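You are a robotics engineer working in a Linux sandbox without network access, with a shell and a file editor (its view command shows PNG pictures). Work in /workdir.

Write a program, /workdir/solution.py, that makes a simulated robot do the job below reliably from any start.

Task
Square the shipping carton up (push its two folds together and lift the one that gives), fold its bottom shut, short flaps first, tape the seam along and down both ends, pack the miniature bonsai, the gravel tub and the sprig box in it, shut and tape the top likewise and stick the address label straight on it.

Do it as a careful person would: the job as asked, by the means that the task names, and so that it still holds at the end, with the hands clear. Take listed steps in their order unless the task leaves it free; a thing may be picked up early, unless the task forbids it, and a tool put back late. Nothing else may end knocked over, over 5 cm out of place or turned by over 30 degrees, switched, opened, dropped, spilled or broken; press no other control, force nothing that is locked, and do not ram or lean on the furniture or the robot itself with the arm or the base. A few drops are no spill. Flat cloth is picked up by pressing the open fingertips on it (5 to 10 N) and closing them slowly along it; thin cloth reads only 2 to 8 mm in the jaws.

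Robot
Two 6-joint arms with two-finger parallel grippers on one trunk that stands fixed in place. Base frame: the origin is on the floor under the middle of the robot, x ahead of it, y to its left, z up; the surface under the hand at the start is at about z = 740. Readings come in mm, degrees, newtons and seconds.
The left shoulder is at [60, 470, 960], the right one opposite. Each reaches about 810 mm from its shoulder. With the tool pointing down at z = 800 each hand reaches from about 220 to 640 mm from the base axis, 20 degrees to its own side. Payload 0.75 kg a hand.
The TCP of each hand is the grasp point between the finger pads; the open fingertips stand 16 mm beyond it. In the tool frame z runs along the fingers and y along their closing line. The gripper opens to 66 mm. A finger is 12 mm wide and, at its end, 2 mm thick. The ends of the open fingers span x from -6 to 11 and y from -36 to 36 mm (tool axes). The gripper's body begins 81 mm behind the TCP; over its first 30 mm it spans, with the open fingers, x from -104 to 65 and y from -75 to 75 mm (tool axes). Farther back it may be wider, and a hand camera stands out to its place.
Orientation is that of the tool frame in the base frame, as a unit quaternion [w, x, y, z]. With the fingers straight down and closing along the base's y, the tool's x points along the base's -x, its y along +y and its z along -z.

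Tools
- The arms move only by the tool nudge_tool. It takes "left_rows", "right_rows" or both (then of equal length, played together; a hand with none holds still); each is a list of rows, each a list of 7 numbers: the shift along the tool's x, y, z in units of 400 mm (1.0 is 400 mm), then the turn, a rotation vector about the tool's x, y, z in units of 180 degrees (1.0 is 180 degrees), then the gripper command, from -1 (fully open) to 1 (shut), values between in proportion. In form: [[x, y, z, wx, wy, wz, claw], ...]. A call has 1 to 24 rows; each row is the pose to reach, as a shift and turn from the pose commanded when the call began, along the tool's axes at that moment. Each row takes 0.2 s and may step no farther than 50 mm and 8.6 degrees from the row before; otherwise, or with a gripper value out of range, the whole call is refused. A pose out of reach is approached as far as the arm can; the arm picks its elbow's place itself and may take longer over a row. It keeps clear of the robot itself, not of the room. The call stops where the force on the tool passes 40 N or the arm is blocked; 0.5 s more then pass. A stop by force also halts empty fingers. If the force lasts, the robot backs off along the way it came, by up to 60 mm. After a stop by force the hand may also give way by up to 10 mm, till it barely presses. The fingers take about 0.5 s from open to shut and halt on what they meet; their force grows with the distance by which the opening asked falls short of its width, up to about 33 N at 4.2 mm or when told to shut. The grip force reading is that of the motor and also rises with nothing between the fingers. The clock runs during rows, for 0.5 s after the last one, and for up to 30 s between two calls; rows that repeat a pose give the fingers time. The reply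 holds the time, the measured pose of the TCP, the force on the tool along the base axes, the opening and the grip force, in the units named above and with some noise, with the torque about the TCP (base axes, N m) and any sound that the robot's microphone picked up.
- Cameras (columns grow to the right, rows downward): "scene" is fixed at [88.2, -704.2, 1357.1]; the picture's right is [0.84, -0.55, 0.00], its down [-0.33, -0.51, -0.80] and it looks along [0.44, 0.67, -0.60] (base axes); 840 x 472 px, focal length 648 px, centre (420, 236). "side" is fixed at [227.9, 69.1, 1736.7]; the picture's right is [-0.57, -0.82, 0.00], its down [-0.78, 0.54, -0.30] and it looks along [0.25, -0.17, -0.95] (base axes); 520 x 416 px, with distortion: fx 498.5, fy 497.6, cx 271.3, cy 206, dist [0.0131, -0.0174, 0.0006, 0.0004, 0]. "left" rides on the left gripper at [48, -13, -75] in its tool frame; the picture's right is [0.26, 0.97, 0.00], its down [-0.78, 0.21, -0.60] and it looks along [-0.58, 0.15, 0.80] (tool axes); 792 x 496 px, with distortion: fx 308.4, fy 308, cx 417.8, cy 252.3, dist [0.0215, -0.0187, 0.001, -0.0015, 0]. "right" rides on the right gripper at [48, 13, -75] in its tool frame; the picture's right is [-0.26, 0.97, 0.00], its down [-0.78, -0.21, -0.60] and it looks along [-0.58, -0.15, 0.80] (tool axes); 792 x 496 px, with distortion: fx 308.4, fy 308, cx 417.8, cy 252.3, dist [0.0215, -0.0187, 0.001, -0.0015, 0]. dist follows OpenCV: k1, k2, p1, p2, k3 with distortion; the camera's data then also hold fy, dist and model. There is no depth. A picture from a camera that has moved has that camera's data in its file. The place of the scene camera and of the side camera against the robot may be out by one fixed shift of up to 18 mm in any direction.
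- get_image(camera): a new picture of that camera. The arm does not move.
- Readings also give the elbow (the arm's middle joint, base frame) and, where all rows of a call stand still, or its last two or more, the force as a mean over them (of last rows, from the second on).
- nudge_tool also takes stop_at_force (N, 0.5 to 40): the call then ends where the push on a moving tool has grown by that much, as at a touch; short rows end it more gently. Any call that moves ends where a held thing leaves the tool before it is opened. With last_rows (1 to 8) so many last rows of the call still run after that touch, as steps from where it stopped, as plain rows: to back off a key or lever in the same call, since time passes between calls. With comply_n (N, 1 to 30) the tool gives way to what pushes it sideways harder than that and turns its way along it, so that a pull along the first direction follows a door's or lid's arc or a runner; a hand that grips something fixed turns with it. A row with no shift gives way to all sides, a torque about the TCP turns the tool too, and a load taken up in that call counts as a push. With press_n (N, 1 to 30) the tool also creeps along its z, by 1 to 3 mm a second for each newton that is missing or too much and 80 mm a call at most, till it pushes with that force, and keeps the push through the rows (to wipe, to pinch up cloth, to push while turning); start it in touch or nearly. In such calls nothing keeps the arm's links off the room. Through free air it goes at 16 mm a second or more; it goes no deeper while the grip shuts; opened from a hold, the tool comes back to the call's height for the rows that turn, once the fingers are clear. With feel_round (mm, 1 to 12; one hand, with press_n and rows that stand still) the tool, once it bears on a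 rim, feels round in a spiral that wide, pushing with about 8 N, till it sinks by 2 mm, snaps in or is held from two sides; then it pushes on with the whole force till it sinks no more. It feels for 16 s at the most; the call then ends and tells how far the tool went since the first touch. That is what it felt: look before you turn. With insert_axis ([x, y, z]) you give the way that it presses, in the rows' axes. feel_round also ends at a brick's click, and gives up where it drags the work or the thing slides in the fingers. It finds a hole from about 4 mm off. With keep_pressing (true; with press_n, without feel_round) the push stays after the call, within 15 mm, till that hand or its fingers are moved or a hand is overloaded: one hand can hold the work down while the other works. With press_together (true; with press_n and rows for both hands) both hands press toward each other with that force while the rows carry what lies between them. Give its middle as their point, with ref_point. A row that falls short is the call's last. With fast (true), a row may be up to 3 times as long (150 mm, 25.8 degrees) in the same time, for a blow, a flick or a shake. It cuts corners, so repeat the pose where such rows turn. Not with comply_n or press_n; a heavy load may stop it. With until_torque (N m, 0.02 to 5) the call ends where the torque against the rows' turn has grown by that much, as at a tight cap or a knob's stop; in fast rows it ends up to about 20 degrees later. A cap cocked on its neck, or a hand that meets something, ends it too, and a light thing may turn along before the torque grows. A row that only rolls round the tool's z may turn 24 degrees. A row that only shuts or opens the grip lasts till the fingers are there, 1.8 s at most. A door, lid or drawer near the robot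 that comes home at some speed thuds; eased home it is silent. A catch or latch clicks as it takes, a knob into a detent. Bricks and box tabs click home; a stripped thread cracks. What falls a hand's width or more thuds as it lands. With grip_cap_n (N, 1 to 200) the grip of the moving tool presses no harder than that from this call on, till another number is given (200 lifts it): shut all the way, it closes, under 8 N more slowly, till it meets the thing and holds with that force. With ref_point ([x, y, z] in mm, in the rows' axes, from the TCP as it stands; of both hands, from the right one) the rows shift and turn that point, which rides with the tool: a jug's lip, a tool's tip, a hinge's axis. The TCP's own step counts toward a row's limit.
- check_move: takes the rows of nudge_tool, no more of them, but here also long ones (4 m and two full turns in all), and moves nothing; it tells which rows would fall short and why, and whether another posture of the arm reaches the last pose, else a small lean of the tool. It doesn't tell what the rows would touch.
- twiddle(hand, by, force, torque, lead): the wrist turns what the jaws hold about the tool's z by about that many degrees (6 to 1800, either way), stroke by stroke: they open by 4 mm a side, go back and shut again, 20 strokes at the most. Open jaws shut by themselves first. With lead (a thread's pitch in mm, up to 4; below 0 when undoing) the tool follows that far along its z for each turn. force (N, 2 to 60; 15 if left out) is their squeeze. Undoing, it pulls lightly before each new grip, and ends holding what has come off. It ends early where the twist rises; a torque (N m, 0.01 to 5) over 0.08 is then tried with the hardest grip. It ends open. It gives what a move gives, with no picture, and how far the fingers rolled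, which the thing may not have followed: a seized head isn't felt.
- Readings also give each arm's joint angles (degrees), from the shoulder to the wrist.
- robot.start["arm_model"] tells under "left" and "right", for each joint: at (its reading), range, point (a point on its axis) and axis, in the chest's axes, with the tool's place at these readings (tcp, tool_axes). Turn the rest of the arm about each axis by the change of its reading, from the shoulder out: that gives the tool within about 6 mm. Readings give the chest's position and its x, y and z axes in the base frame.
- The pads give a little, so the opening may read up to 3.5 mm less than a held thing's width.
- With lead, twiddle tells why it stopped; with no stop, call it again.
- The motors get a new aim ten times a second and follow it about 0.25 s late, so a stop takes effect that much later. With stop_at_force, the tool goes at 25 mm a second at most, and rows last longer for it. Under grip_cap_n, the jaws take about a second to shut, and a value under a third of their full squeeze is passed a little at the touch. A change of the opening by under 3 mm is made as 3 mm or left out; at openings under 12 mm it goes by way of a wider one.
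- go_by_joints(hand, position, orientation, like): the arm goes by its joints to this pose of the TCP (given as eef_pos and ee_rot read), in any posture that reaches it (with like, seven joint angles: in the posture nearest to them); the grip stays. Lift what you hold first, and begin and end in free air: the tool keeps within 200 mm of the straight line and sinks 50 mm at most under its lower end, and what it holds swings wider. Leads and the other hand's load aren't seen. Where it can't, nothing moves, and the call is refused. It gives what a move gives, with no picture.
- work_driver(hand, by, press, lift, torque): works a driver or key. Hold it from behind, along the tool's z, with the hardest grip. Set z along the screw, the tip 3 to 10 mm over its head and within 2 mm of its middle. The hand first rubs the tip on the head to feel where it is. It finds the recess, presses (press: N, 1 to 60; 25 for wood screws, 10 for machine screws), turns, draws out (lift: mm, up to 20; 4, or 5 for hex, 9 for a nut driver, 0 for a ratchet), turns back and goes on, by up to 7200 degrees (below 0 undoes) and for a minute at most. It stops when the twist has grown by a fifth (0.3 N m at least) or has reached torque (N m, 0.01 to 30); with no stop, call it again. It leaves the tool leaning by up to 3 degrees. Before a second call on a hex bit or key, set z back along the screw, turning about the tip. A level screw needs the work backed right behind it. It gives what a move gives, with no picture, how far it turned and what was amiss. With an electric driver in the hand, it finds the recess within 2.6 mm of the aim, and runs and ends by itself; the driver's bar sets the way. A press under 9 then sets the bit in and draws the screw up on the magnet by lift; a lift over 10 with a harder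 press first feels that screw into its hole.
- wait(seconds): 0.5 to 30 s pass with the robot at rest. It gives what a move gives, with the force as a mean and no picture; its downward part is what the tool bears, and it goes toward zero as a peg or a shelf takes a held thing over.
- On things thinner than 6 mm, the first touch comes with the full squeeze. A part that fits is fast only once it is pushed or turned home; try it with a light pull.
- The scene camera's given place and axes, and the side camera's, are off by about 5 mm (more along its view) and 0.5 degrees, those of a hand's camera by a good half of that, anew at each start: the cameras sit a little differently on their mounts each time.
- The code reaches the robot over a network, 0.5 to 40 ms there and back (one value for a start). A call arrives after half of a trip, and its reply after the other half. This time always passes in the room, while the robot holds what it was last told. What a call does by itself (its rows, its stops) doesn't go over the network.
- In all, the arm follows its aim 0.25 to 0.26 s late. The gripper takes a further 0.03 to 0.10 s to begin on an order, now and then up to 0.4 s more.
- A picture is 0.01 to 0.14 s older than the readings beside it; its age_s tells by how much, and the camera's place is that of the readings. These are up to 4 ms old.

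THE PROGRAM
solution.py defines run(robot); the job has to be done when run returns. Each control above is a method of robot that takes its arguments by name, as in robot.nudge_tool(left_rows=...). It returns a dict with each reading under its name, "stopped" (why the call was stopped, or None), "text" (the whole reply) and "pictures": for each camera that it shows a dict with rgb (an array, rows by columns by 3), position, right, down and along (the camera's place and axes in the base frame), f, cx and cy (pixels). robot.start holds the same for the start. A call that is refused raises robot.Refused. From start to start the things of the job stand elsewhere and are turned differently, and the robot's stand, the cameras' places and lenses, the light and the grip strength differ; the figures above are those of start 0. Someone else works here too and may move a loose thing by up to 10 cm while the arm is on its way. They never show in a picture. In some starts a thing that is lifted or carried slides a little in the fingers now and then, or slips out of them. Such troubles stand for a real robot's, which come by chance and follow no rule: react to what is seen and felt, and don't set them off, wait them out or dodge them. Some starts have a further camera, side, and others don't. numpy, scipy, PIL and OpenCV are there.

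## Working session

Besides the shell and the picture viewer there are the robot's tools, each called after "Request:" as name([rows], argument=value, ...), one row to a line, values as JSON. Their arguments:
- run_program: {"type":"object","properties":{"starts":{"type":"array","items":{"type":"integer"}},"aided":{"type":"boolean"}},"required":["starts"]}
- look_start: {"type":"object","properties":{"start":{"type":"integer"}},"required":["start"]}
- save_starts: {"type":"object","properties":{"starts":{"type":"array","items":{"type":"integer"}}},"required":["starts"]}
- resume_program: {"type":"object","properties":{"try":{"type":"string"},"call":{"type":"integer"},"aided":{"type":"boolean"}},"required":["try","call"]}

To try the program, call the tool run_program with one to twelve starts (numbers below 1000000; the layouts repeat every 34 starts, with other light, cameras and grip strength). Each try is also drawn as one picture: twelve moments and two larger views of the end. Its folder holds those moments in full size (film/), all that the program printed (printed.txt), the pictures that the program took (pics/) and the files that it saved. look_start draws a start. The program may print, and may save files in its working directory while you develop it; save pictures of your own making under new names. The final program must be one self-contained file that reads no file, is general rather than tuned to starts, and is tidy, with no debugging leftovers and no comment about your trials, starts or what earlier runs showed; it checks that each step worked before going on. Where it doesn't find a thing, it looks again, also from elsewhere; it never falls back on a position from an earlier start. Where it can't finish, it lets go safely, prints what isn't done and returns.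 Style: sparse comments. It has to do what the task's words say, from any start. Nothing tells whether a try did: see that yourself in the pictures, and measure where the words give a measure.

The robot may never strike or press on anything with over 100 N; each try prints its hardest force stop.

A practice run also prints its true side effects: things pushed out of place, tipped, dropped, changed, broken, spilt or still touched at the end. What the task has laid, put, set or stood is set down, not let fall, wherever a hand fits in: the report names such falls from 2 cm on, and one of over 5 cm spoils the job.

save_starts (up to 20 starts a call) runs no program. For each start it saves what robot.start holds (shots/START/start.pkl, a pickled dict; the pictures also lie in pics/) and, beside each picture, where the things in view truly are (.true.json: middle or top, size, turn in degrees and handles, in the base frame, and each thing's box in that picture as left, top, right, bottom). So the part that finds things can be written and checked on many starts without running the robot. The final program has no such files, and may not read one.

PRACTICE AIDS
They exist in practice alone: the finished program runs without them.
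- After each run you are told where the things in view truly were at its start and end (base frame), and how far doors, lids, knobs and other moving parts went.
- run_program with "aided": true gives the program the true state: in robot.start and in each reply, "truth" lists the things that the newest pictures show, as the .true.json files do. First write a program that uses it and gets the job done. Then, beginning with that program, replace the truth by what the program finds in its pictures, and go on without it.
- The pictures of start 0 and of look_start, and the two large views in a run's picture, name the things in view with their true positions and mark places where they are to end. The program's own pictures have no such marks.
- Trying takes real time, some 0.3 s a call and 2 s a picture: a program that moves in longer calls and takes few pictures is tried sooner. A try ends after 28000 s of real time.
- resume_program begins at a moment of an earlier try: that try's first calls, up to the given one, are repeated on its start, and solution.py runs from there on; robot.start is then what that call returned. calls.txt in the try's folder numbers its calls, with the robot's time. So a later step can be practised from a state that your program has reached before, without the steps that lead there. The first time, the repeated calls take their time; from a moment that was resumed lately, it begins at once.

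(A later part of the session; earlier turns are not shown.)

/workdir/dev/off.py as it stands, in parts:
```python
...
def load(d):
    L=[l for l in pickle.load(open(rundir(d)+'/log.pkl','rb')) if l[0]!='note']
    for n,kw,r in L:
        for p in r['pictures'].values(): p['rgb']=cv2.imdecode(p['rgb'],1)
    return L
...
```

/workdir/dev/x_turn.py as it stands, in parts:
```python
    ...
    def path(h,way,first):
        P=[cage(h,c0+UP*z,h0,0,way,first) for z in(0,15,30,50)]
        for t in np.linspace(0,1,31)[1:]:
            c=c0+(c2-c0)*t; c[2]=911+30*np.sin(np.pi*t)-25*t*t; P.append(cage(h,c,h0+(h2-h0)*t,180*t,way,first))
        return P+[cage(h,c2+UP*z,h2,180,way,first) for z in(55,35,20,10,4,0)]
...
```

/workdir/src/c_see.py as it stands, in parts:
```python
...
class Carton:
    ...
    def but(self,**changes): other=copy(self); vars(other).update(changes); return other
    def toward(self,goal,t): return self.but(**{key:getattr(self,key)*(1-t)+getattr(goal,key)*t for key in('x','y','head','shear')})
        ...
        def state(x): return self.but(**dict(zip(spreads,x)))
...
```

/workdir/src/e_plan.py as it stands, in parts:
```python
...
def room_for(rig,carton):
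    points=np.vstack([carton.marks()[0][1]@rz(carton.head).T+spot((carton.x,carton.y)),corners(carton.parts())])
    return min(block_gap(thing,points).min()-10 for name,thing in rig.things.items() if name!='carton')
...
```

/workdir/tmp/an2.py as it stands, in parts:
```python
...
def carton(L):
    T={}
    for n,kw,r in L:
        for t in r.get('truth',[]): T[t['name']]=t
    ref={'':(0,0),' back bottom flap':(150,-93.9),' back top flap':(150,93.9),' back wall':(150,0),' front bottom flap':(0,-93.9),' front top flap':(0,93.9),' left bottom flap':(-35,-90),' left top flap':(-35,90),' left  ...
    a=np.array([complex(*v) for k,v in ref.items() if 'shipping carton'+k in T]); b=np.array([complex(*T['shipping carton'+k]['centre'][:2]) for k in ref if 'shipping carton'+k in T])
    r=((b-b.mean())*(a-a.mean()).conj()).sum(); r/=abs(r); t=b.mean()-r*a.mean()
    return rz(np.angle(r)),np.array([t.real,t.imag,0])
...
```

```bash
cd /workdir && cat src/d_find.py; grep -n "toward(" src/*.py | cut -c1-260
```

```text
#: Finding things
def calibrate(rig,views,carton,reaches=(70,40,20,10,5,4)):
    """Learns the joints' offsets and the cameras' errors from many views of the flat carton."""
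    share={'scene':slice(3,9),'left':slice(9,27),'right':slice(27,45)}; guess=np.r_[carton.x,carton.y,carton.head,np.zeros(42)]
    spread=[40,40,10,12,12,12,.5,.5,.5,*[.7,.25,.25,3,2,3,2.5,2.5,2,.25,.25,.25,3,3,1.5,.2,.2,.01]*2]
    x=np.r_[guess[:3],rig.scene_error,rig['left'].error,rig['right'].error]
    def state(x):
        for view in views: view.place(x[share[view.name]])
        return carton.but(x=x[0],y=x[1],head=x[2])
    for reach in reaches:
        parts=state(x).parts(); seen=[edges(view,parts,reach,9.) for view in views]
        def errors(x):
            points=corners(state(x).parts())
            return np.concatenate([((view.pixels(weights@points)-uv)*normal).sum(1) for view,(weights,uv,normal,_) in zip(views,seen)])
        x,left,_=solve(errors,x,guess,spread,max(1.2,reach/3))
    rig.scene_error=x[share['scene']]
    for hand,arm in rig.arms.items(): arm.error=x[share[hand]]; arm.goal=None
    return state(x),(np.abs(left)<1.5).sum()/sum(s[3] for s in seen)
def disc(x,y,z,r): return np.array([p for p in patch(x-r,x+r,y-r,y+r,z,7) if np.hypot(p[0]-x,p[1]-y)<=r])

class Thing:
    """How a thing looks: its parts, coloured marks to search for, the headings to try and its bounds."""
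    def __init__(self,parts,marks,heads,*bounds): self.parts,self.marks,self.heads,self.bounds=parts,marks,heads,bounds

THINGS={
 'leaflet':Thing([('white',slab(np.array([-211,-96,0.]),*np.array([[422,0,0],[0,145.5,265],[0,2,0]])))],
    [('white',np.array([(x,145*t-96,265*t) for x in range(-200,201,20) for t in(.02,.3,.6,.95)])),('table',patch(-200,200,-112,-112,0,20))],range(-130,-49,5),((-212,-97,0),(212,97,90)),((-212,-49,0),(212,97,180)),((-212,0,0),(212,97,267))),
 'tape gun':Thing([('red',bar(-152.5,-23.6,-16.8,29,10.7,15,5)),('card',drum(37.2,10.1,4.5,53.5,54.1,n=36)),('red',drum(37.2,10.1,53.5,55.2,36,n=36))],
    [('red',patch(-148,-28,-24,-10,42,7)),('red',disc(36,10,54,28))],range(-180,180,6),((-154,-30,0),(0,-5,45)),((-20,-25,0),(93,42,56)),((2,-50,0),(70,65,56)),((70,-63,0),(156,0,58))),
 'overturned gun':Thing(placed([('red',bar(-152.5,-23.6,16.8,26,10.7,15,5)),('card',drum(37.2,-10.1,2,51,54.1,n=36)),('solid',np.array([[(x,y,z) for x,y in((-40,-18),(72,-19),(147,52),(147,57),(-40,42))] for z in(53,55)],float))],0,ry(-2.7)),
    [('red',patch(-148,-45,10,24,39,6)),('card',np.c_[37+45*cos(np.arange(205,340,5)),-10+45*sin(np.arange(205,340,5)),np.full(27,50)]),('solid',patch(-30,90,10,38,54,14))],range(-180,180,6),((-154,5,0),(0,30,45)),((-40,-65,0),(156,63,58))),
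 'label':Thing([('white',brick((-38.3,-58,75.4),(38.3,58,75.9))),('',brick((-60,-33,0),(60,85,74)))],
    [('white',patch(-35,35,-54,54,75)),('solid',patch(-50,50,-25,75,36,20)),('dark',np.vstack([patch(x,x,-20,75,72,5) for x in(-50,50)]))],range(-140,-39,5),((-60,-33,0),(60,85,77)),((-39,-58,68),(39,0,77))),
 'sprig box':Thing([('purple',brick((-45,-25,0),(45,25,35)))],[('purple',patch(-42,42,-22,22,34,7)),('purple',patch(-42,42,-22,22,12,14))],range(-90,90,10),((-45,-25,0),(45,25,35))),
 'gravel tub':Thing([('green',drum(0,0,52,62,26))],[('green',disc(0,0,60,22)),('solid',disc(0,0,12,15))],[0],((-26,-26,0),(26,26,62))),
 'bonsai':Thing([('white',drum(0,0,26.3,28.3,27)),('red',drum(0,0,49,65.4,15.4,25.7)),('red',drum(0,0,65.4,81.8,25.7,15.4))],
    [('red',np.vstack([disc(0,0,z,15) for z in(54,72)])),('solid',disc(0,0,12,20))],[0],((-28,-28,0),(28,28,87)))}
def on_edge(turn,height,top):
    """The tape gun as it may come to stand after a fall."""
    R=rx(-90)@rz(turn); p=UP*height-R[:,2]*29; marks=[('red',patch(-148,-40,-17,-17,29,4)),('solid',disc(37,10,29,45)[::2])]
    return Thing(placed(THINGS['tape gun'].parts,p,R),placed(marks,p,R),range(-180,180,6),((-155,-30,0),(155,30,top)))
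ON_EDGE={'gun on its roll':on_edge(-20.5,50,160),'gun on its roller':on_edge(186.5,45,115)}
def on_side(name,middle,body,marks):
    """A round item as it lies after a fall, with its top toward +x."""
    parts=placed([*THINGS[name].parts,('solid',body)],np.array([-middle,0,26.5]),ry(90))
    return Thing(parts,marks,range(-180,180,10),((-middle,-27,0),(middle,27,54)))
ON_SIDE={
 'sprig box on its side':Thing([('purple',brick((-45,-17.5,0),(45,17.5,50)))],[('purple',patch(-42,42,-14,14,49,7)),('purple',patch(-42,42,-14,14,18,14))],range(-90,90,10),((-45,-18,0),(45,18,50))),
 'gravel tub on its side':on_side('gravel tub',31,drum(0,0,0,52,25),[('green',np.array([(26,24*sin(a),26+24*cos(a)) for a in range(-70,71,5)])),('solid',patch(-26,10,-16,16,30,7))]),
 'bonsai on its side':on_side('bonsai',43,drum(0,0,0,26,21,25),[('red',np.vstack([disc(22,0,z,15) for z in(18,36)])),('solid',patch(-38,-18,-15,15,30,5))])}
THINGS.update(**ON_EDGE,**ON_SIDE)
ITEMS=('sprig box','gravel tub','bonsai')
GUNS=('tape gun','overturned gun',*ON_EDGE)
WAYS_UP={'tape gun':GUNS,'leaflet':('leaflet',),'label':('label',),**{item:(item,item+' on its side') for item in ITEMS}}
KIND={name:kind for kind,names in WAYS_UP.items() for name in names}
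def known_as(rig,kind): return next((name for name in WAYS_UP[kind] if name in rig.things),None)
def items_out(rig): return list(filter(None,(known_as(rig,item) for item in ITEMS)))
FIRST_SEEN=('leaflet','tape gun','label',*ITEMS)
def spot(place,z=0.): return np.array([place[0],place[1],TABLE+z])
def note(rig,name,place):
    thing=THINGS[name]; head=place[2]*(len(thing.heads)>1); rig.places[name]=rig.places[KIND[name]]=np.array([*place[:2],head]); rig.things[name]=block(spot(place),head,*thing.bounds)
def sighting(rig,views,name,near):
    """The share of a thing's outline that is confirmed at its likeliest place, and that place; no share if it is not found."""
    thing=THINGS[name]; low,high=((220,-760),(940,rig.ground[:,1].max()+55)) if near is None else(near[:2]-130,near[:2]+130)
    def fitted(guess,spread): return fit(views,lambda x:placed(thing.parts,spot(x),rz(x[2])),guess,spread,(12,6,4),5.)
    taken=[rig.things[other] for other in('leaflet','label',*GUNS*(name not in GUNS)) if other!=name and other in rig.things]
    for _ in range(3):
        guess,votes=search(views,thing.marks,low,high,thing.heads,8 if name=='leaflet' else 5,taken); place,share,doubt=fitted(guess,(10,10,8))
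        found=doubt[:2].max()<2.5 and share>(.3 if KIND[name]=='bonsai' and votes>.6 else.45 if votes>(0 if KIND[name]=='sprig box' else.25) else.75)
        if found or votes<.25: break
        taken=[*taken,block(spot(guess),0,((-50,-50,0),(50,50,50)))]
    if near is not None:
        again,confirmed,doubt=fitted(near,(3,3,3))
        if confirmed>(share-.05 if found else.6) and doubt[:2].min()<1.5: place,share,found=again,confirmed,True
        place[2]=near[2]+wrap(place[2]-near[2],180 if KIND[name]=='sprig box' else 360)
    if not found and name in WAYS_UP or KIND[name] in ITEMS and rig.carton and not known_as(rig,KIND[name]): DBG('found' if found else 'not found',name,guess,votes*100,place,share*100,doubt,TRUE(KIND[name]))
    return share*found,place
def locate(rig,views,name,near=None):
    """Looks for a thing all over the table, or at and round a known place. Tells whether it was found. What fell may lie any way up."""
    views=[view.past(rig.carton) for view in views]; names=WAYS_UP[KIND[name]] if rig.carton and not known_as(rig,KIND[name]) else[name]
    (share,place),name=max(((sighting(rig,views,name,near),name) for name in names),key=lambda option:option[0][0])
    if share: note(rig,name,place)
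    return share>0
def vantages(rig,hand,target,distances,downs=(85,68,50)):
    """Postures, clear of everything, from which a hand's camera sees the target above its fingertips."""
    sight=frame(np.array([-.32,-.1*SIDE[hand],.95]),np.array([0,1.,0])); Q=[]
    for distance,down,head,roll in product(distances,downs,range(0,360,30),range(0,360,30)):
        R=orient(head,down,roll); q=ik(hand,target-R[:,2]*distance-R@sight.T@rig[hand].lens[0],R@sight.T)
        if q is not None and (q>Q_LOW+12).all() and (q<Q_HIGH-12).all() and q[4]>22 and q[2]>36: Q.append(q)
    return np.array(Q)[rig.clearance(hand,np.array(Q),66)>40] if Q else np.zeros((0,6))
def effort(Q,q): return norm((Q-q)*[2,2,1.5,1,1,.6],axis=-1)
def look_from(rig,hand,q): rig.travel(hand,fk(hand,q),66); return rig.look(hand)
def look_at(rig,hand,target,others=(),distances=(260,340),downs=(85,68,50)):
    """A hand camera's view of the target, from another side than the other views."""
    Q=vantages(rig,hand,target,distances,downs)
    if not len(Q): return []
    p,R=chains(hand,Q)[2:]; rays=unit(p+R@rig[hand].lens[0]-target); apart=np.min([np.full(len(Q),.7),*(norm(rays-unit(view.p-target),axis=1) for view in others)],0)
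    return look_from(rig,hand,Q[(300*apart-effort(Q,rig[hand].q)+60*rays[:,2]).argmax()])
def rest(rig,hand): rig.travel(hand,(np.array([330,-420.*SIDE[hand],1030]),orient(0,80)))
def find(rig,name,hands=HANDS):
    """Looks for a thing where it was, then from other sides and over the rest of the table."""
    near=rig.places.get(name); views=[]
    for k,target in enumerate([near]*2*(near is not None)+[(330,220),(530,200),(400,400),(420,-50),(620,-150),(480,-480),(650,-560)][::-1 if name in GUNS else 1]):
        hand='left' if target[1]>-60 and 'left' in hands else hands[-1]; views=views[-3:]+look_at(rig,hand,spot(target,30),views[-1:])
        if(k or name in rig.things) and locate(rig,views+rig.look('scene'),name,near if k<2 else None): return rig.places[name]
    raise Trouble(f'the {name} was not found')
def expect(rig,carton): rig.carton=carton; rig.things['carton']=carton.block()
def track(rig,hands=HANDS,loose=(),place=25,shear=3):
    """Fits the carton to new pictures. If doubt is left, the given hands look from elsewhere."""
    guess=rig.carton; views=rig.look('scene',*HANDS); hands=[hand for hand in hands if not rig[hand].held]
    for attempt in range(5):
        state,share,doubt=guess.matched(views,loose,place,shear)
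        if share<.7: state,share,doubt=max((state,share,doubt),guess.sought(views,130).matched(views,loose,25,shear),key=lambda result:result[1])
        DBG('track',len(views),state,share*100,doubt,TRUE())
        state=state.settled()
        surprise=hands and attempt<2 and any(abs(getattr(state,name)-getattr(guess,name))>9 for name in loose)
        if share>.6 and not surprise and doubt<(3.5 if not hands else 1.2 if attempt<3 else 2): expect(rig,state); return state
        if not hands: break
        if share>.6: rig.things['carton']=state.block()
        views=views+look_at(rig,hands[attempt%len(hands)],rig.things['carton'][0],views,(280,360))
    raise Trouble('the carton does not look as it should')
def review(rig):
    """Finds out afresh in what state the carton is, trying each that a failed step may have left."""
    last=rig.carton; views=rig.look('scene'); bodies=[last]
    for hand in HANDS*2: views+=look_at(rig,hand,rig.things['carton'][0],views,(330,420)); rest(rig,hand)
    if last.closed_below: pass
    elif rig.turning: bodies.append(Carton(last.x,last.y,last.head-25,closed_below=True))
    elif last.left<10: bodies+=[Carton(last.x,last.y,last.head,*state) for state in((3,True),(22,True),(45,True),(45,False),(75,False),(110,False))]
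    states=[guess.matched(views,shear=8)[0] for guess in(last,*(body.sought(views,200,85) for body in bodies))]
    state=max(states,key=lambda state:state.support(views)+15*(state is states[0])); state,share,_=state.matched(views,FLAPS[::-1]*(not state.lying)); DBG('review',state,share*100,TRUE())
    if share<.6: raise Trouble('the carton is not in a state that is known')
    expect(rig,state.settled())
def front_edge(views):
    """The table's near edge as the coefficients of x over y."""
    X,Y=np.meshgrid(np.arange(170,420,4.),np.arange(-400,451,20.)); points=np.dstack([X,Y,X*0+TABLE]); votes=0
    for view in views:
        colours=view.colours(view.pixels(points)); votes=votes+view.shows(points)*(2*colour_is('table',colours)+colour_is('card',colours)-1)
    rise=cv2.filter2D(np.clip(votes,-1,1),-1,np.r_[-np.ones(8),0,np.ones(8)][None]); rows=rise.max(1)>10; x,y=X[0,rise.argmax(1)][rows],Y[rows,0]
    if len(x)<5: raise Trouble("the table's edge was not seen")
    lines=[(slope,np.median(x-slope*y)) for slope in np.arange(-.3,.3,.01)]
    return np.array(min(lines,key=lambda line:np.median(np.abs(np.polyval(line,y)-x))))
def safe_ground(views):
    """Points on the left half of the table that lie well within its edges."""
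    X,Y=np.meshgrid(np.arange(180,640,10.),np.arange(-100,600,10.)); points=np.dstack([X,Y,X*0+TABLE])
    votes,known=np.sum([view.votes('table',points) for view in views],0); seen=cv2.morphologyEx(np.uint8(votes>.2-.4*known),cv2.MORPH_OPEN,np.ones((3,3)))
    border=max(cv2.findContours(seen,cv2.RETR_EXTERNAL,cv2.CHAIN_APPROX_SIMPLE)[0],key=cv2.contourArea)
    return points[(cv2.erode(cv2.fillConvexPoly(seen*0,cv2.convexHull(border),1),np.ones((9,9)))>0)&(X>255)&(X<560)&(Y<480)]
def survey(rig):
    """Calibrates the arms on the flat carton and finds everything else."""
    views=rig.look('scene',*HANDS); flat=Carton(0,0,0,2,True)
    rig.things={'unseen':block(UP*TABLE,0,((590,-530,0),(850,170,270)),((250,-600,0),(750,600,90)))}
    for hand in HANDS: rest(rig,hand)
    views+=rig.look('scene'); scene=views[-1]
    for hand in HANDS[::-1]:
        views+=look_at(rig,hand,spot((430,-30-100*SIDE[hand])),distances=(400,460))
        (flat.x,flat.y,flat.head),votes=search(views,flat.marks(),(280,-340),(640,120),range(-130,-29,5),8); rest(rig,hand)
        if votes>.5: break
    if votes<.3: raise Trouble('the flat carton was not found')
    views=[scene]
    for hand in HANDS:
        Q=np.vstack([vantages(rig,hand,flat.at(u,v,10),(250,340)) for u,v in((-30,-70),(-30,70),(75,0),(180,-70),(180,70))]); chosen=[Q[effort(Q,rig[hand].q).argmin()]]
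        Q=Q[(np.abs(Q[:,3])<75)&(np.abs(Q[:,5]-chosen[0][5])<130)]
        for _ in range(7): chosen.append(Q[np.min([effort(Q,q) for q in chosen],0).argmax()])
        while chosen: views+=look_from(rig,hand,chosen.pop(effort(np.array(chosen),rig[hand].q).argmin()))
        rest(rig,hand)
    flat,share=calibrate(rig,views,flat); DBG('share',share*100,flat,TRUE())
    if share<.68: raise Trouble('the views of the flat carton do not agree')
    for hand,place in(('right',(480,-480)),('left',(330,200)),('left',(540,200)),('left',(380,380))): views+=look_at(rig,hand,spot(place),distances=(330,400))
    rig.edge=front_edge(views); rig.ground=safe_ground(views)
    for name in FIRST_SEEN:
        if not locate(rig,views,name): find(rig,name)
    expect(rig,flat); del rig.things['unseen']; DBG(rig.places,rig.edge*[100,1])
src/b_rig.py:46:    def toward(self,p,R=None,step=40.): return list(takewhile(self.reaches,self.line(p,R,step=step))) or[self.aim]
src/b_rig.py:116:        self.play({h:self[h].toward(self[h].aim[0]+by,step=step) for h,by in shifts.items()})
src/c_see.py:187:    def toward(self,goal,t): return self.but(**{key:getattr(self,key)*(1-t)+getattr(goal,key)*t for key in('x','y','head','shear')})
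src/g_flaps.py:24:        first=getattr(carton,name); last=carton.toward(goal or carton,1)
src/g_flaps.py:25:        return [crease_pose(carton,name,roll,first,65),*(crease_pose(carton.toward(last,t),name,roll,first) for t in(0,.33,.66)),*(crease_pose(last,name,roll,*at) for at in((first,0),(35,0),(70,0),(40,65)))]
src/g_flaps.py:65:        rig.play({'left':[crease_pose(carton.toward(goal,t),name,roll,angle) for t in np.linspace(0,1,int(apart(carton,goal)/18)+2)[1:]]})
src/g_flaps.py:66:        expect(rig,carton.toward(goal,1)); rig.settle('left')
src/h_square.py:25:    upright=carton.but(lying=False).toward(goal.but(shear=carton.shear),t); p,R=shear_pose(upright,'left',style,back,.22*(1-t)); M=spin(upright.d*90*(1-t))
src/h_square.py:110:        def sweep(start,end): rig.play({h:[poses(start.toward(end,t))[h] for t in np.linspace(0,1,int(abs(end.shear-start.shear)/5)+2)[1:]] for h in HANDS})
src/i_tape.py:167:            for key in((u+8*np.sign(u),ON_TOP+50,max(swing,60)),(150,ON_TOP+110,110)): rig.play({'right':right.toward(*gun_pose(carton,rig.gun,*key))})
src/j_turn.py:13:        return [cage_pose(hand,state.at(0,0,height),state.head-DIAGONAL,0,roll) for state in(carton.toward(goal,t) for t in np.linspace(0,1,13))]
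src/k_pack.py:11:        first=getattr(carton,SPLAYED[hand]); last=carton.toward(goal or carton,1)
src/k_pack.py:35:    goal=packing_place(rig); within_reach(rig,[splay_move(hand,goal) for hand in HANDS],packing_place); carton,*styles=approach(rig,*(splay_move(hand,goal) for hand in HANDS)); goal=carton.toward(goal.but(shear=carton.shear),1)
src/k_pack.py:39:    follow([poses(carton.toward(goal,t)) for t in np.linspace(0,1,int(apart(carton,goal)/12)+2)[1:]])
```

```bash
cd /workdir && cat src/g_flaps.py; sed -n '/^class Carton/,$p' src/c_see.py; cat dev/dry4.py | head -40
```

```text
#: Folding the flaps
BENT=31.
def ledge_pose(carton,hand,roll,angle,up=0.):
    """Level fingers on the top edge of the short flap on the hand's side."""
    R=orient(carton.head+90+90*SIDE[hand],angle/5,roll*SIDE[hand]); upward=unit(UP-R[:,2]*R[2,2])
    return by_tip(carton.flap(hand,angle,carton.FLAP)+R[:,2]*21+upward*11.2+UP*up,R)
def poke_pose(carton,hand,roll,angle,off=5.):
    """Shut fingertips on the face of the short flap on the hand's side."""
    out=carton.wall(hand)[1]; lean=np.interp(angle,[15,100,135,165],[36,26,15,5]); R=frame(-UP*cos(lean)-out*sin(lean),out)@rz(roll*SIDE[hand]-90)
    return by_tip(carton.flap(hand,angle,np.interp(angle,[50,100,150],[60,45,40]),off,-30*(hand=='right')),R)
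def crease_pose(carton,name,roll,angle,back=0.):
    """The left hand pinching the end of a long flap."""
    upward=UP*cos(angle)-carton.wall(name)[1]*sin(angle); R=frame(carton.d*cos(15)-upward*sin(15),cross(upward,carton.d))@rz(roll)
    return carton.flap(name,angle,57,0,-84)-R[:,2]*back,R
def ledge_move(hand): return Move(hand,lambda carton,roll:[ledge_pose(carton,hand,roll,*at) for at in((0,40),(0,0),(60,0))],(90,-90))
def poke_move(hand):
    def path(carton,roll):
        first=max(15,getattr(carton,hand)-11)
        return [above(poke_pose(carton,hand,roll,first,20),45),*(poke_pose(carton,hand,roll,a) for a in np.linspace(first,150,3))]
    return Move(hand,path,(-60,-90,-120,120,90,60))
def crease_move(name,goal=None):
    def path(carton,roll):
        first=getattr(carton,name); last=carton.toward(goal or carton,1)
        return [crease_pose(carton,name,roll,first,65),*(crease_pose(carton.toward(last,t),name,roll,first) for t in(0,.33,.66)),*(crease_pose(last,name,roll,*at) for at in((first,0),(35,0),(70,0),(40,65)))]
    return Move('left',path,(0,180),40)
def carry_move(start): return Move('left',lambda carton,roll:crease_move('front',carton).path(start,roll),(0,180),40)
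FLAP_MOVES=[*map(ledge_move,HANDS),*map(poke_move,HANDS),crease_move('back'),crease_move('front')]
def pinch(rig,hands):
    rig.grip(hands,0); DBG('pinch',[rig[hand].opening for hand in hands])
    for hand in hands: rig[hand].held='carton'
    if min(rig[hand].opening for hand in hands)<1: raise Trouble('a flap was missed')
def start_short_flaps(rig):
    """Presses the upright short flaps down by their top edges, which does not skew the carton."""
    for _ in range(3):
        hands=[hand for hand in HANDS if getattr(rig.carton,hand)<17]
        if not hands: return
        carton,*rolls=approach(rig,*map(ledge_move,HANDS))
        def at(angle,up): return {hand:ledge_pose(carton,hand,roll,angle,up) for hand,roll in zip(HANDS,rolls)}
        rig.move_both(at(0,6)); rig.settle(*HANDS)
        for angle in(0,8,16,26,40,60): rig.move_both(at(angle,-5 if angle else -2),4)
        DBG_LOOK('edge'); rig.play({hand:[at(*step)[hand] for step in((50,4),(40,4),(30,4),(20,4),(10,40))] for hand in HANDS})
        expect(rig,carton.but(left=26,right=26)); track(rig,loose=HANDS)
    raise Trouble('the short flaps did not bend')
def fold_short_flaps(rig):
    """Overbends the short flaps. The right hand then keeps its flap down, as the contents do not let that one go far."""
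    start_short_flaps(rig); hands=HANDS; most={'left':150,'right':110 if rig.carton.closed_below else 150}
    for attempt in range(3):
        carton,*rolls=approach(rig,*map(poke_move,hands)); rolls=dict(zip(hands,rolls)); first={hand:max(15,getattr(carton,hand)-11) for hand in hands}
        def arc(hand,start,end): return [poke_pose(carton,hand,rolls[hand],a) for a in np.linspace(start,end,8)]
        rig.move_both({hand:poke_pose(carton,hand,rolls[hand],first[hand],20) for hand in hands}); rig.settle(*hands)
        for start,end in((15,60),(60,100),(100,150)):
            for hand in hands: rig[hand].exert(carton.wall(hand)[1]*2*(end>100)-UP*2*(end>60))
            rig.play({hand:arc(hand,*np.clip([start,end],first[hand],most[hand])) for hand in hands})
        DBG_LOOK('over'); rig.wait(15+7*attempt); rig['left'].exert(); rig['right'].exert(-UP*2); rig['right'].held='carton'
        rig.play({hand:arc(hand,most[hand]-5,70 if hand=='left' else 94) for hand in hands}); rig.withdraw(left=UP*110-carton.d*20)
        expect(rig,carton.but(left=86,right=94)); hands=('left',)
        if track(rig,hands,hands).left>72: return
    if rig.carton.left<55: raise Trouble('the left short flap does not stay down')
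def pinch_flap(rig,name,goal=None):
    """Pinches the end of a long flap and, given a goal, carries the carton there. Returns the hand's roll."""
    goal=goal and goal.but(shear=rig.carton.shear); carton,roll=approach(rig,crease_move(name,goal)); angle=getattr(carton,name)
    rig.move('left',*crease_pose(carton,name,roll,angle,50)); rig.settle('left'); rig.move('left',*crease_pose(carton,name,roll,angle),step=15); rig.settle('left'); pinch(rig,['left'])
    if goal:
        rig.play({'left':[crease_pose(carton.toward(goal,t),name,roll,angle) for t in np.linspace(0,1,int(apart(carton,goal)/18)+2)[1:]]})
        expect(rig,carton.toward(goal,1)); rig.settle('left')
    return roll
def free_flap(rig,name,roll,angle):
    rig.grip(['left'],24); rig['left'].hold(None); rig.move('left',*crease_pose(rig.carton,name,roll,angle,65),step=15)
    expect(rig,rig.carton.but(**{name:angle})); return getattr(track(rig,('left',),(name,)),name)
def within_reach(rig,moves,place):
    """Brings the carton to its place if it has come to stand where the moves cannot be made."""
    if can_make(rig,moves): return
    goal=place(rig)
    if apart(goal,rig.carton)<5: return
    if rig.carton.front>70: return carry_caged(rig,goal)
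    name=max(('front','back'),key=lambda name:crease_move(name,goal).best(rig,rig.carton)[0])
    free_flap(rig,name,pinch_flap(rig,name,goal),getattr(rig.carton,name))
def crease(rig,name,goal=None):
    """Bends a long flap inward until it stays half shut; first it may carry the carton by that flap."""
    for attempt in range(3):
        roll=pinch_flap(rig,name,None if attempt else goal); carton,left=rig.carton,rig['left']; angles=np.linspace(getattr(carton,name),70+4*attempt,4)
        def arc(start,end): return {'left':[crease_pose(carton,name,roll,a) for a in np.linspace(start,end,7)[1:]]}
        for start,end in zip(angles,angles[1:]): left.exert(-UP*8,cross(carton.wall(name)[1],UP)*(.6-.46*sin(end))); rig.play(arc(start,end))
        DBG_LOOK('creased'); rig.wait(15); left.exert(); rig.play(arc(end,40))
        if free_flap(rig,name,roll,40)>BENT: return
    raise Trouble(f'the {name} flap does not stay bent')
def hold_pose(carton,height):
    """The left hand's fingers lying along the seam, their undersides on the edges of the long flaps."""
    R=orient(carton.head,15)
    return carton.at(-100,0,55.7+height)+R[:,2]*48-R[:,0]*25,R
def press_pose(carton,u,v,turn,down,up=0.):
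    R=orient(carton.head+turn,down)
    return by_tip(carton.at(u,v,carton.TOP+1+up)-R[:,0]*6,R)
ASIDE=(-78,58,-56,48)
HOLD_MOVE=Move('left',lambda carton,_:[*(hold_pose(carton,height) for height in(100,50,0)),press_pose(carton,-55,0,0,45),press_pose(carton,*ASIDE)],gap=66)
def hold_shut(rig):
    """Gathers both long flaps under the left hand's fingers and keeps them down."""
    carton,_=approach(rig,HOLD_MOVE); left=rig['left']; force=0.
    rig.move('left',*hold_pose(carton,75)); rig.settle('left'); rig.move('left',*hold_pose(carton,53),step=8); left.held='carton'
    for _ in range(18):
        p,R=left.pose; height=(p-R[:,2]*48+R[:,0]*25-carton.mid)[2]-55.7; force=np.clip(force+left.miss[2]/left.give(UP),0,22); DBG('hold',height,force,MISS('left'))
        if height<5 or height<11 and force>9: break
        left.exert(-UP*force); gap=max(20,2*(69-np.sqrt(carton.FLAP**2-min(height,70)**2)))
        if gap<left.gap-3: rig.play({'left':[(*left.aim,width) for width in(*np.arange(left.gap,gap,-10)[1:],gap,gap)]})
        if height<43 and left.gap: rig.grip(['left'],0,2)
        rig.play({'left':[hold_pose(carton,height-t*(7 if left.gap else 12)) for t in(.5,1)]})
    else: raise Trouble('the long flaps did not go down')
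    left.exert(-UP*np.clip(force,6,10))
    for down,gap in((19,24),(45,30)): rig.move('left',*press_pose(carton,-55,0,0,down),gap)
    expect(rig,carton.but(left=90,right=90,front=90,back=90)); track(rig,('right',))
class Carton:
    """The carton's state. u runs along the seam, v across it and z along the tube; the flaps at +z are the ones worked on."""
    BOARD,FLAP,TOP=3.5,76.3,57.2
    def __init__(self,x,y,head,shear=90.,lying=False,closed_below=False):
        self.x,self.y,self.head,self.shear,self.lying,self.closed_below=x,y,head,shear,lying,closed_below
        self.left=self.right=self.front=self.back=0.
    def but(self,**changes): other=copy(self); vars(other).update(changes); return other
    def toward(self,goal,t): return self.but(**{key:getattr(self,key)*(1-t)+getattr(goal,key)*t for key in('x','y','head','shear')})
    @property
    def d(self): return level(self.head)
    @property
    def v(self): return level(self.head+90)
    @property
    def mid(self): return np.array([self.x,self.y,TABLE+(self.TOP if self.closed_below else 131.5)])
    def at(self,u,v,z):
        """A point from the standing carton's middle, or from the table under the lying carton's lower wall."""
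        return np.array([self.x,self.y,TABLE if self.lying else self.mid[2]])+self.d*u+self.v*v+UP*z
    def wall(self,name):
        """Middle, outward and lengthwise direction, length and hinge height of a wall of the standing carton."""
        slant=level(self.head+self.shear); sign=-1 if name in('left','front') else 1
        if name in('left','right'): middle,out,along,length,hinge=self.d*110,level(self.head+self.shear-90),slant,150,51.8
        else: middle,out,along,length,hinge=slant*75,self.v,self.d,220,55.7
        return self.mid+sign*(middle+out*self.BOARD/2),sign*out,along,length,hinge
    def flap(self,name,angle,radius,off=0.,along=0.):
        middle,out,way,_,hinge=self.wall(name)
        return middle+UP*hinge+radius*(UP*cos(angle)-out*sin(angle))+off*(out*cos(angle)+UP*sin(angle))+way*along
    def parts(self):
        boards=[]
        for name in FLAPS:
            middle,out,along,length,hinge=self.wall(name); width=length-(7 if length<200 else 5)
            boards.append(slab(middle-along*length/2-out*self.BOARD/2-UP*hinge,along*length,UP*2*hinge,out*self.BOARD))
            for up,angle in((UP,getattr(self,name)),(-UP,90*self.closed_below)):
                way,thick=up*cos(angle)-out*sin(angle),(out*cos(angle)+up*sin(angle))*self.BOARD
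                boards.append(slab(middle+up*hinge-along*width/2-thick/2,along*width,way*self.FLAP,thick))
        boards=np.array(boards)
        if self.lying: boards=(boards-self.mid)@spin(self.d*90).T+self.at(75*cos(self.shear),0,self.BOARD+75*sin(self.shear))
        return [('card',board) for board in boards]
    def block(self):
        points=corners(self.parts()); local=(points-points.mean(0))@rz(self.head)
        return block(points.mean(0),self.head,(local.min(0),local.max(0)))
    def marks(self):
        t=np.array(list(product((.08,.36,.64,.92),repeat=2))); boards=[board.mean(0) for _,board in self.but(x=0,y=0,head=0).parts()]
        return [('card',np.vstack([b[0]+t[:,:1]*(b[1]-b[0])+t[:,1:]*(b[3]-b[0]) for b in boards])-UP*TABLE)]
    def fitted(self,views,reaches,spreads):
        def state(x): return self.but(**dict(zip(spreads,x)))
        x,share,doubt=fit(views,lambda x:state(x).parts(),[getattr(self,key) for key in spreads],list(spreads.values()),reaches)
        return state(x),share,max(doubt[0],doubt[1],2*doubt[2])
    def support(self,views,flap=None):
        """How much more of the outline, and of a short flap's free edge, is found than missed."""
        parts=self.parts(); total=sum(2*len(found)-expected for _,found,_,expected in(edges(view,parts,5,7.) for view in views))
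        for view in views*(flap in HANDS):
            tip=np.array([self.flap(flap,getattr(self,flap),self.FLAP,0,along) for along in range(-63,64,7)]); across=unit(cross(tip[-1]-tip[0],tip-view.p))
            light=view.colours(view.pixels(tip[:,None]+across[:,None]*np.arange(-5,6)[:,None]))[...,2]
            total+=(view.past(self).shows(tip)*np.sign(np.abs(light[:,3:]-light[:,:-3]).max(1)-.1)).sum()
        return total
    def matched(self,views,loose=(),place=25,shear=3):
        """The state that the views show, the share of its outline confirmed and its uncertainty. Only loose flaps may have moved."""
        spreads={'x':place,'y':place,'head':place/3,'shear':shear}; state=self.fitted(views,(24,12,6),spreads)[0]
        reluctance=1.5+(max(state.support(views),0)/60 if loose and self.front==self.back==90 else 0)
        for name in loose:
            change=max((change for change in range(-110,111,5) if -35<getattr(self,name)+change<96),key=lambda change:state.but(**{name:getattr(self,name)+change}).support(views,name)-abs(change)**.5*reluctance)
            state=state.but(**{name:getattr(self,name)+change})
        state,share,doubt=state.fitted(views,(8,5,4),{**spreads,**dict.fromkeys(FLAPS*(not self.lying),2)})
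        return state.but(**{name:getattr(self,name) for name in FLAPS if name not in loose}),share,doubt
    def settled(self): return self.but(**dict.fromkeys(FLAPS,90)) if self.front+self.back>140 else self
    def sought(self,views,reach,turn=45):
        middle=np.array([self.x,self.y]); (x,y,head),_=search(views,self.marks(),middle-reach,middle+reach,self.head+np.arange(-turn,turn+1,5),8)
        return self.but(x=x,y=y,head=head)
# Monte Carlo dry run of packing with a moved item, from real states: python3 dev/dry4.py seed_from seed_to [-v]
import sys
A=[a for a in sys.argv[1:] if a[0]!='-']; V='-v' in sys.argv; sys.argv=['x']+['-v']*V
exec(open('/workdir/dev/dry2.py').read())
class Un(pickle.Unpickler):
    def persistent_load(s,n): return globals().get(n)
if not os.path.exists('tmp/packs.pkl'):
    S={}
    for d in sorted(glob.glob('runs/11*')+glob.glob('runs/12*')):
        try: r=vars(Un(io.BytesIO(pickle.load(open(d+'/state.pkl','rb'))[10][1])).load())
        except Exception: continue
        if all(n in r['things'] for n in ITEMS): S[int(d.split('start')[1])%34]=(r['places'],vars(r['carton']),r['edge'],r['ground'])
    pickle.dump(S,open('tmp/packs.pkl','wb')); print(sorted(S))
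S=pickle.load(open('tmp/packs.pkl','rb')); ALL=STEPS
def locate(rig,views,name,near=None): note(rig,name,near); return True
def survey(rig):
    places,c,rig.edge,rig.ground=S[START]; rng=np.random.default_rng(SEED); k=SEED//34%3
    for hand in HANDS: rest(rig,hand) if rig.things.update(x=block(UP,0,((0,0,0),(1,1,1)))) is None else 0
    del rig.things['x']; rig.packed=list(ITEMS[:k])
    for n,p in places.items():
        if n in FIRST_SEEN and n not in rig.packed: note(rig,n,p)
    expect(rig,Carton(0,0,0).but(**c)); n=ITEMS[k]
    for _ in range(50):
        p=rig.places[n]+np.r_[level(rng.uniform(0,360))[:2]*rng.uniform(50,100),rng.uniform(-20,20)]; l,w,_=THINGS[n].bounds[0][1]
        pts=patch(-l,l,-w,w,5,12)@rz(p[2]).T+spot(p)
        if min(block_gap(t,pts).min() for k,t in rig.things.items() if k!=n)>10 and p[0]>rig.edge[1]+35 and p[1]<rig.ground[:,1].max()+10: note(rig,n,p); break
    print(n,p.round(),end=' '); DBG(rig.places,rig.carton)
STEPS=((ALL[0][0],survey),)+ALL[10:13]
for SEED in range(int(A[0]),int(A[1])):
    START=SEED%34
    if START not in S: continue
    m=Mock(shot(START)); t=time.time(); f=io.StringIO()
    try:
        with contextlib.redirect_stdout(sys.stdout if V else f): run(m)
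        print(SEED,'ok %.0f'%(time.time()-t),flush=True)
    except SystemExit: print(SEED,'FAIL',f.getvalue().strip()[-300:],'cpu %.0f'%(time.time()-t),flush=True)
```

```bash
cd /workdir && cat dev/off.py | head -20; cat > tmp/w1.py <<'E'
import sys; sys.path.insert(0,'/workdir/tmp'); from v import *
import glob,os
seen=set()
for d in sorted(glob.glob('/workdir/runs/13[0-57]_*')+glob.glob('/workdir/runs/12*_*'),reverse=True):
    run=os.path.basename(d); lay=int(run.split('start')[1])%34
    try: S=pickle.load(open(d+'/state.pkl','rb'))
    except Exception: continue
    if lay in seen or not all(k in S for k in(5,6,8,9,10,13,14)): continue
    seen.add(lay); o=[]
    for a in(5,9,13):
        r,n=state(run,a),state(run,a+1); c,g=r.carton,n.carton
        rooms=[room_for(r,c.but(left=0,right=0).toward(g,t)) for t in np.linspace(0,1,11)]; o.append('%d: %4.0f %4.0f %4.0f'%(a,rooms[0],min(rooms),rooms[-1]))
    r,n=state(run,8),state(run,9)
    print(lay,run,' | '.join(o),'| label',r.places['label'].round(),'turn to',np.round([n.carton.x,n.carton.y,n.carton.head]),'pack',np.round([(c:=state(run,10).carton).x,c.y,c.head]))
E
python3 tmp/w1.py | sort -n
```

```text
# offline helpers: rebuild Views from logs
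import sys,pickle,glob,json,time,os
os.chdir('/workdir')
for f in sorted(glob.glob('src/[a-y]_*.py')): exec(compile(open(f).read(),f,'exec'))
def DBG(*a,**k): pass
np.set_printoptions(suppress=True,linewidth=190,precision=1)
DQ={7:{'left':[.57,-.08,.19,-1.95,.07,-.21],'right':[-1.09,.26,.15,4.09,-1.73,1.7]},1:{'left':[.08,.22,-.36,-.13,.24,3.56],'right':[-.11,-.09,.37,.55,-.93,.25]}}
def rundir(d): return sorted(glob.glob(f'runs/{d}*'))[0]
def load(d):
    L=[l for l in pickle.load(open(rundir(d)+'/log.pkl','rb')) if l[0]!='note']
    for n,kw,r in L:
        for p in r['pictures'].values(): p['rgb']=cv2.imdecode(p['rgb'],1)
    return L
def shot(s):
    st=pickle.load(open(f'shots/{s}/start.pkl','rb')); T={}
    for f in glob.glob(f'shots/{s}/pics/*.true.json'):
        for t in json.load(open(f))['things']: T[t['name']]=t
    st['truth']=list(T.values()); return st
class Fake:
    def __init__(s,st): s.start=st
0 134_start238 5:   92   92  161 | 9:   89   48   48 | 13:   86   86  157 | label [605. 210. -88.] turn to [386.   7. -95.] pack [ 360.  100. -100.]
1 134_start239 5:    9    9  128 | 9:   13    1   16 | 13:   18   18  119 | label [507. 171. -90.] turn to [401. -22. -95.] pack [346.  24. -95.]
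2 134_start240 5:   36   36  135 | 9:   34   26   30 | 13:   38   38  134 | label [558. 171. -90.] turn to [384.   8. -97.] pack [ 361.  101. -100.]
3 134_start241 5:   72   72  133 | 9:   63   63   90 | 13:   89   89  133 | label [597. 123. -82.] turn to [383.   9. -96.] pack [ 345.   55. -100.]
4 134_start242 5:  135  135  141 | 9:  124   69   69 | 13:  113  113  134 | label [664. 103. -91.] turn to [385.   8. -96.] pack [407.  88. -90.]
5 134_start243 5:   56   56  142 | 9:   37   37   80 | 13:   91   91  139 | label [583.  68. -73.] turn to [385.   8. -95.] pack [ 346.   54. -100.]
6 134_start244 5:   26   26   99 | 9:   38   15   15 | 13:   16   16  104 | label [ 513.  214. -109.] turn to [385.   8. -96.] pack [ 345.   58. -100.]
7 135_start245 5:   61   61   90 | 9:   63   63   65 | 13:   66   66   92 | label [556. 227. -89.] turn to [386.   7. -95.] pack [ 346.   53. -100.]
8 135_start246 5:   37   37  186 | 9:   42   34   34 | 13:   34   34  200 | label [537. 197. -62.] turn to [383.   8. -95.] pack [378.  40. -91.]
9 135_start247 5:   24   24  114 | 9:   17   -1    8 | 13:    9    9  114 | label [ 508.  197. -101.] turn to [385.   9. -97.] pack [ 348.   56. -100.]
10 135_start248 5:  107  107  161 | 9:   95   74   74 | 13:  108  108  171 | label [642. 112. -65.] turn to [386.   8. -95.] pack [376.  68. -95.]
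11 135_start249 5:  125   69   69 | 9:  128   67   67 | 13:   69   69   89 | label [607. 266. -90.] turn to [383.   7. -96.] pack [405.  88. -90.]
12 135_start250 5:   66   66  169 | 9:   58   46   46 | 13:   77   76  168 | label [ 598.  143. -120.] turn to [385.   8. -94.] pack [ 360.   97. -100.]
13 135_start251 5:  118   88   88 | 9:  127   40   40 | 13:   68   68   93 | label [540. 308. -61.] turn to [385.   9. -97.] pack [ 360.  100. -100.]
14 135_start252 5:   70   70  177 | 9:   55   55   78 | 13:   83   83  181 | label [600.  83. -73.] turn to [384.   8. -96.] pack [360.  39. -95.]
15 135_start253 5:  121  121  141 | 9:  124   83   83 | 13:  127  127  162 | label [664.  95. -98.] turn to [383.   7. -96.] pack [390.  52. -91.]
16 135_start254 5:   34   34  137 | 9:   27   27   43 | 13:   43   43  140 | label [ 566.   62. -102.] turn to [384.   8. -96.] pack [375.  43. -90.]
17 135_start255 5:   73   73  167 | 9:   78   76   82 | 13:   82   82  172 | label [576. 224. -86.] turn to [387.   5. -96.] pack [ 346.   52. -100.]
18 135_start256 5:   83   83  138 | 9:   69   69  100 | 13:  101  101  137 | label [606. 149. -88.] turn to [384.   7. -96.] pack [ 346.   57. -100.]
19 127_start223 5:   76   76  121 | 9:   63   50   50 | 13:   79   79  120 | label [599. 125. -84.] turn to [385.   7. -96.] pack [ 359.  100. -101.]
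20 132_start224 5:   75   75   88 | 9:   65   50   50 | 13:   74   74   90 | label [595. 171. -88.] turn to [385.   7. -97.] pack [ 359.  102. -100.]
21 132_start225 5:   69   69  116 | 9:   75   71   76 | 13:   79   79  110 | label [565. 230. -82.] turn to [385.   8. -97.] pack [345.  56. -99.]
22 132_start226 5:   35   35  109 | 9:   15   15   50 | 13:   50   45  111 | label [ 562.  111. -106.] turn to [385.   7. -96.] pack [ 360.  100. -100.]
23 132_start227 5:   74   74  140 | 9:   64   36   36 | 13:   74   74  144 | label [595. 168. -89.] turn to [385.   6. -96.] pack [ 360.  101. -100.]
24 132_start228 5:   55   55  133 | 9:   39   31   32 | 13:   33   33  155 | label [ 588.  115. -114.] turn to [385.   5. -96.] pack [403.  85. -89.]
25 132_start229 5:  109   85   85 | 9:  109  104  105 | 13:  106   82   82 | label [ 590.  261. -111.] turn to [385.   8. -96.] pack [ 344.   54. -100.]
26 137_start264 5:   18   18  144 | 9:   26    9   24 | 13:   24   24  148 | label [538. 103. -93.] turn to [385. -82. -97.] pack [363.  37. -95.]
27 137_start265 5:   12   12  108 | 9:    9  -14    7 | 13:    9    1  116 | label [504.  96. -81.] turn to [388. -96. -95.] pack [ 347.   73. -100.]
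28 137_start266 5:   54   54  141 | 9:   57   57   85 | 13:  100   88  144 | label [ 591.   35. -103.] turn to [384.   7. -95.] pack [ 346.   55. -100.]
29 134_start233 5:   61   61   91 | 9:   63   61   62 | 13:   62   62   99 | label [556. 226. -89.] turn to [384.   8. -97.] pack [348.  56. -99.]
30 132_start234 5:   40   40  182 | 9:   32   32   57 | 13:   57   57  187 | label [ 572.  128. -118.] turn to [381.  11. -96.] pack [ 345.   54. -100.]
31 134_start235 5:  115  115  194 | 9:  105   36   36 | 13:   96   96  179 | label [670. 159. -81.] turn to [430. -38. -96.] pack [433. 102. -86.]
32 134_start236 5:   44   44  161 | 9:   32   20   20 | 13:   19   19  170 | label [575.  86. -74.] turn to [381.  10. -96.] pack [404.  85. -90.]
33 134_start237 5:   34   34  135 | 9:   29   29   54 | 13:   55   55  122 | label [557. 156. -82.] turn to [382.   7. -96.] pack [ 344.   57. -100.]
```

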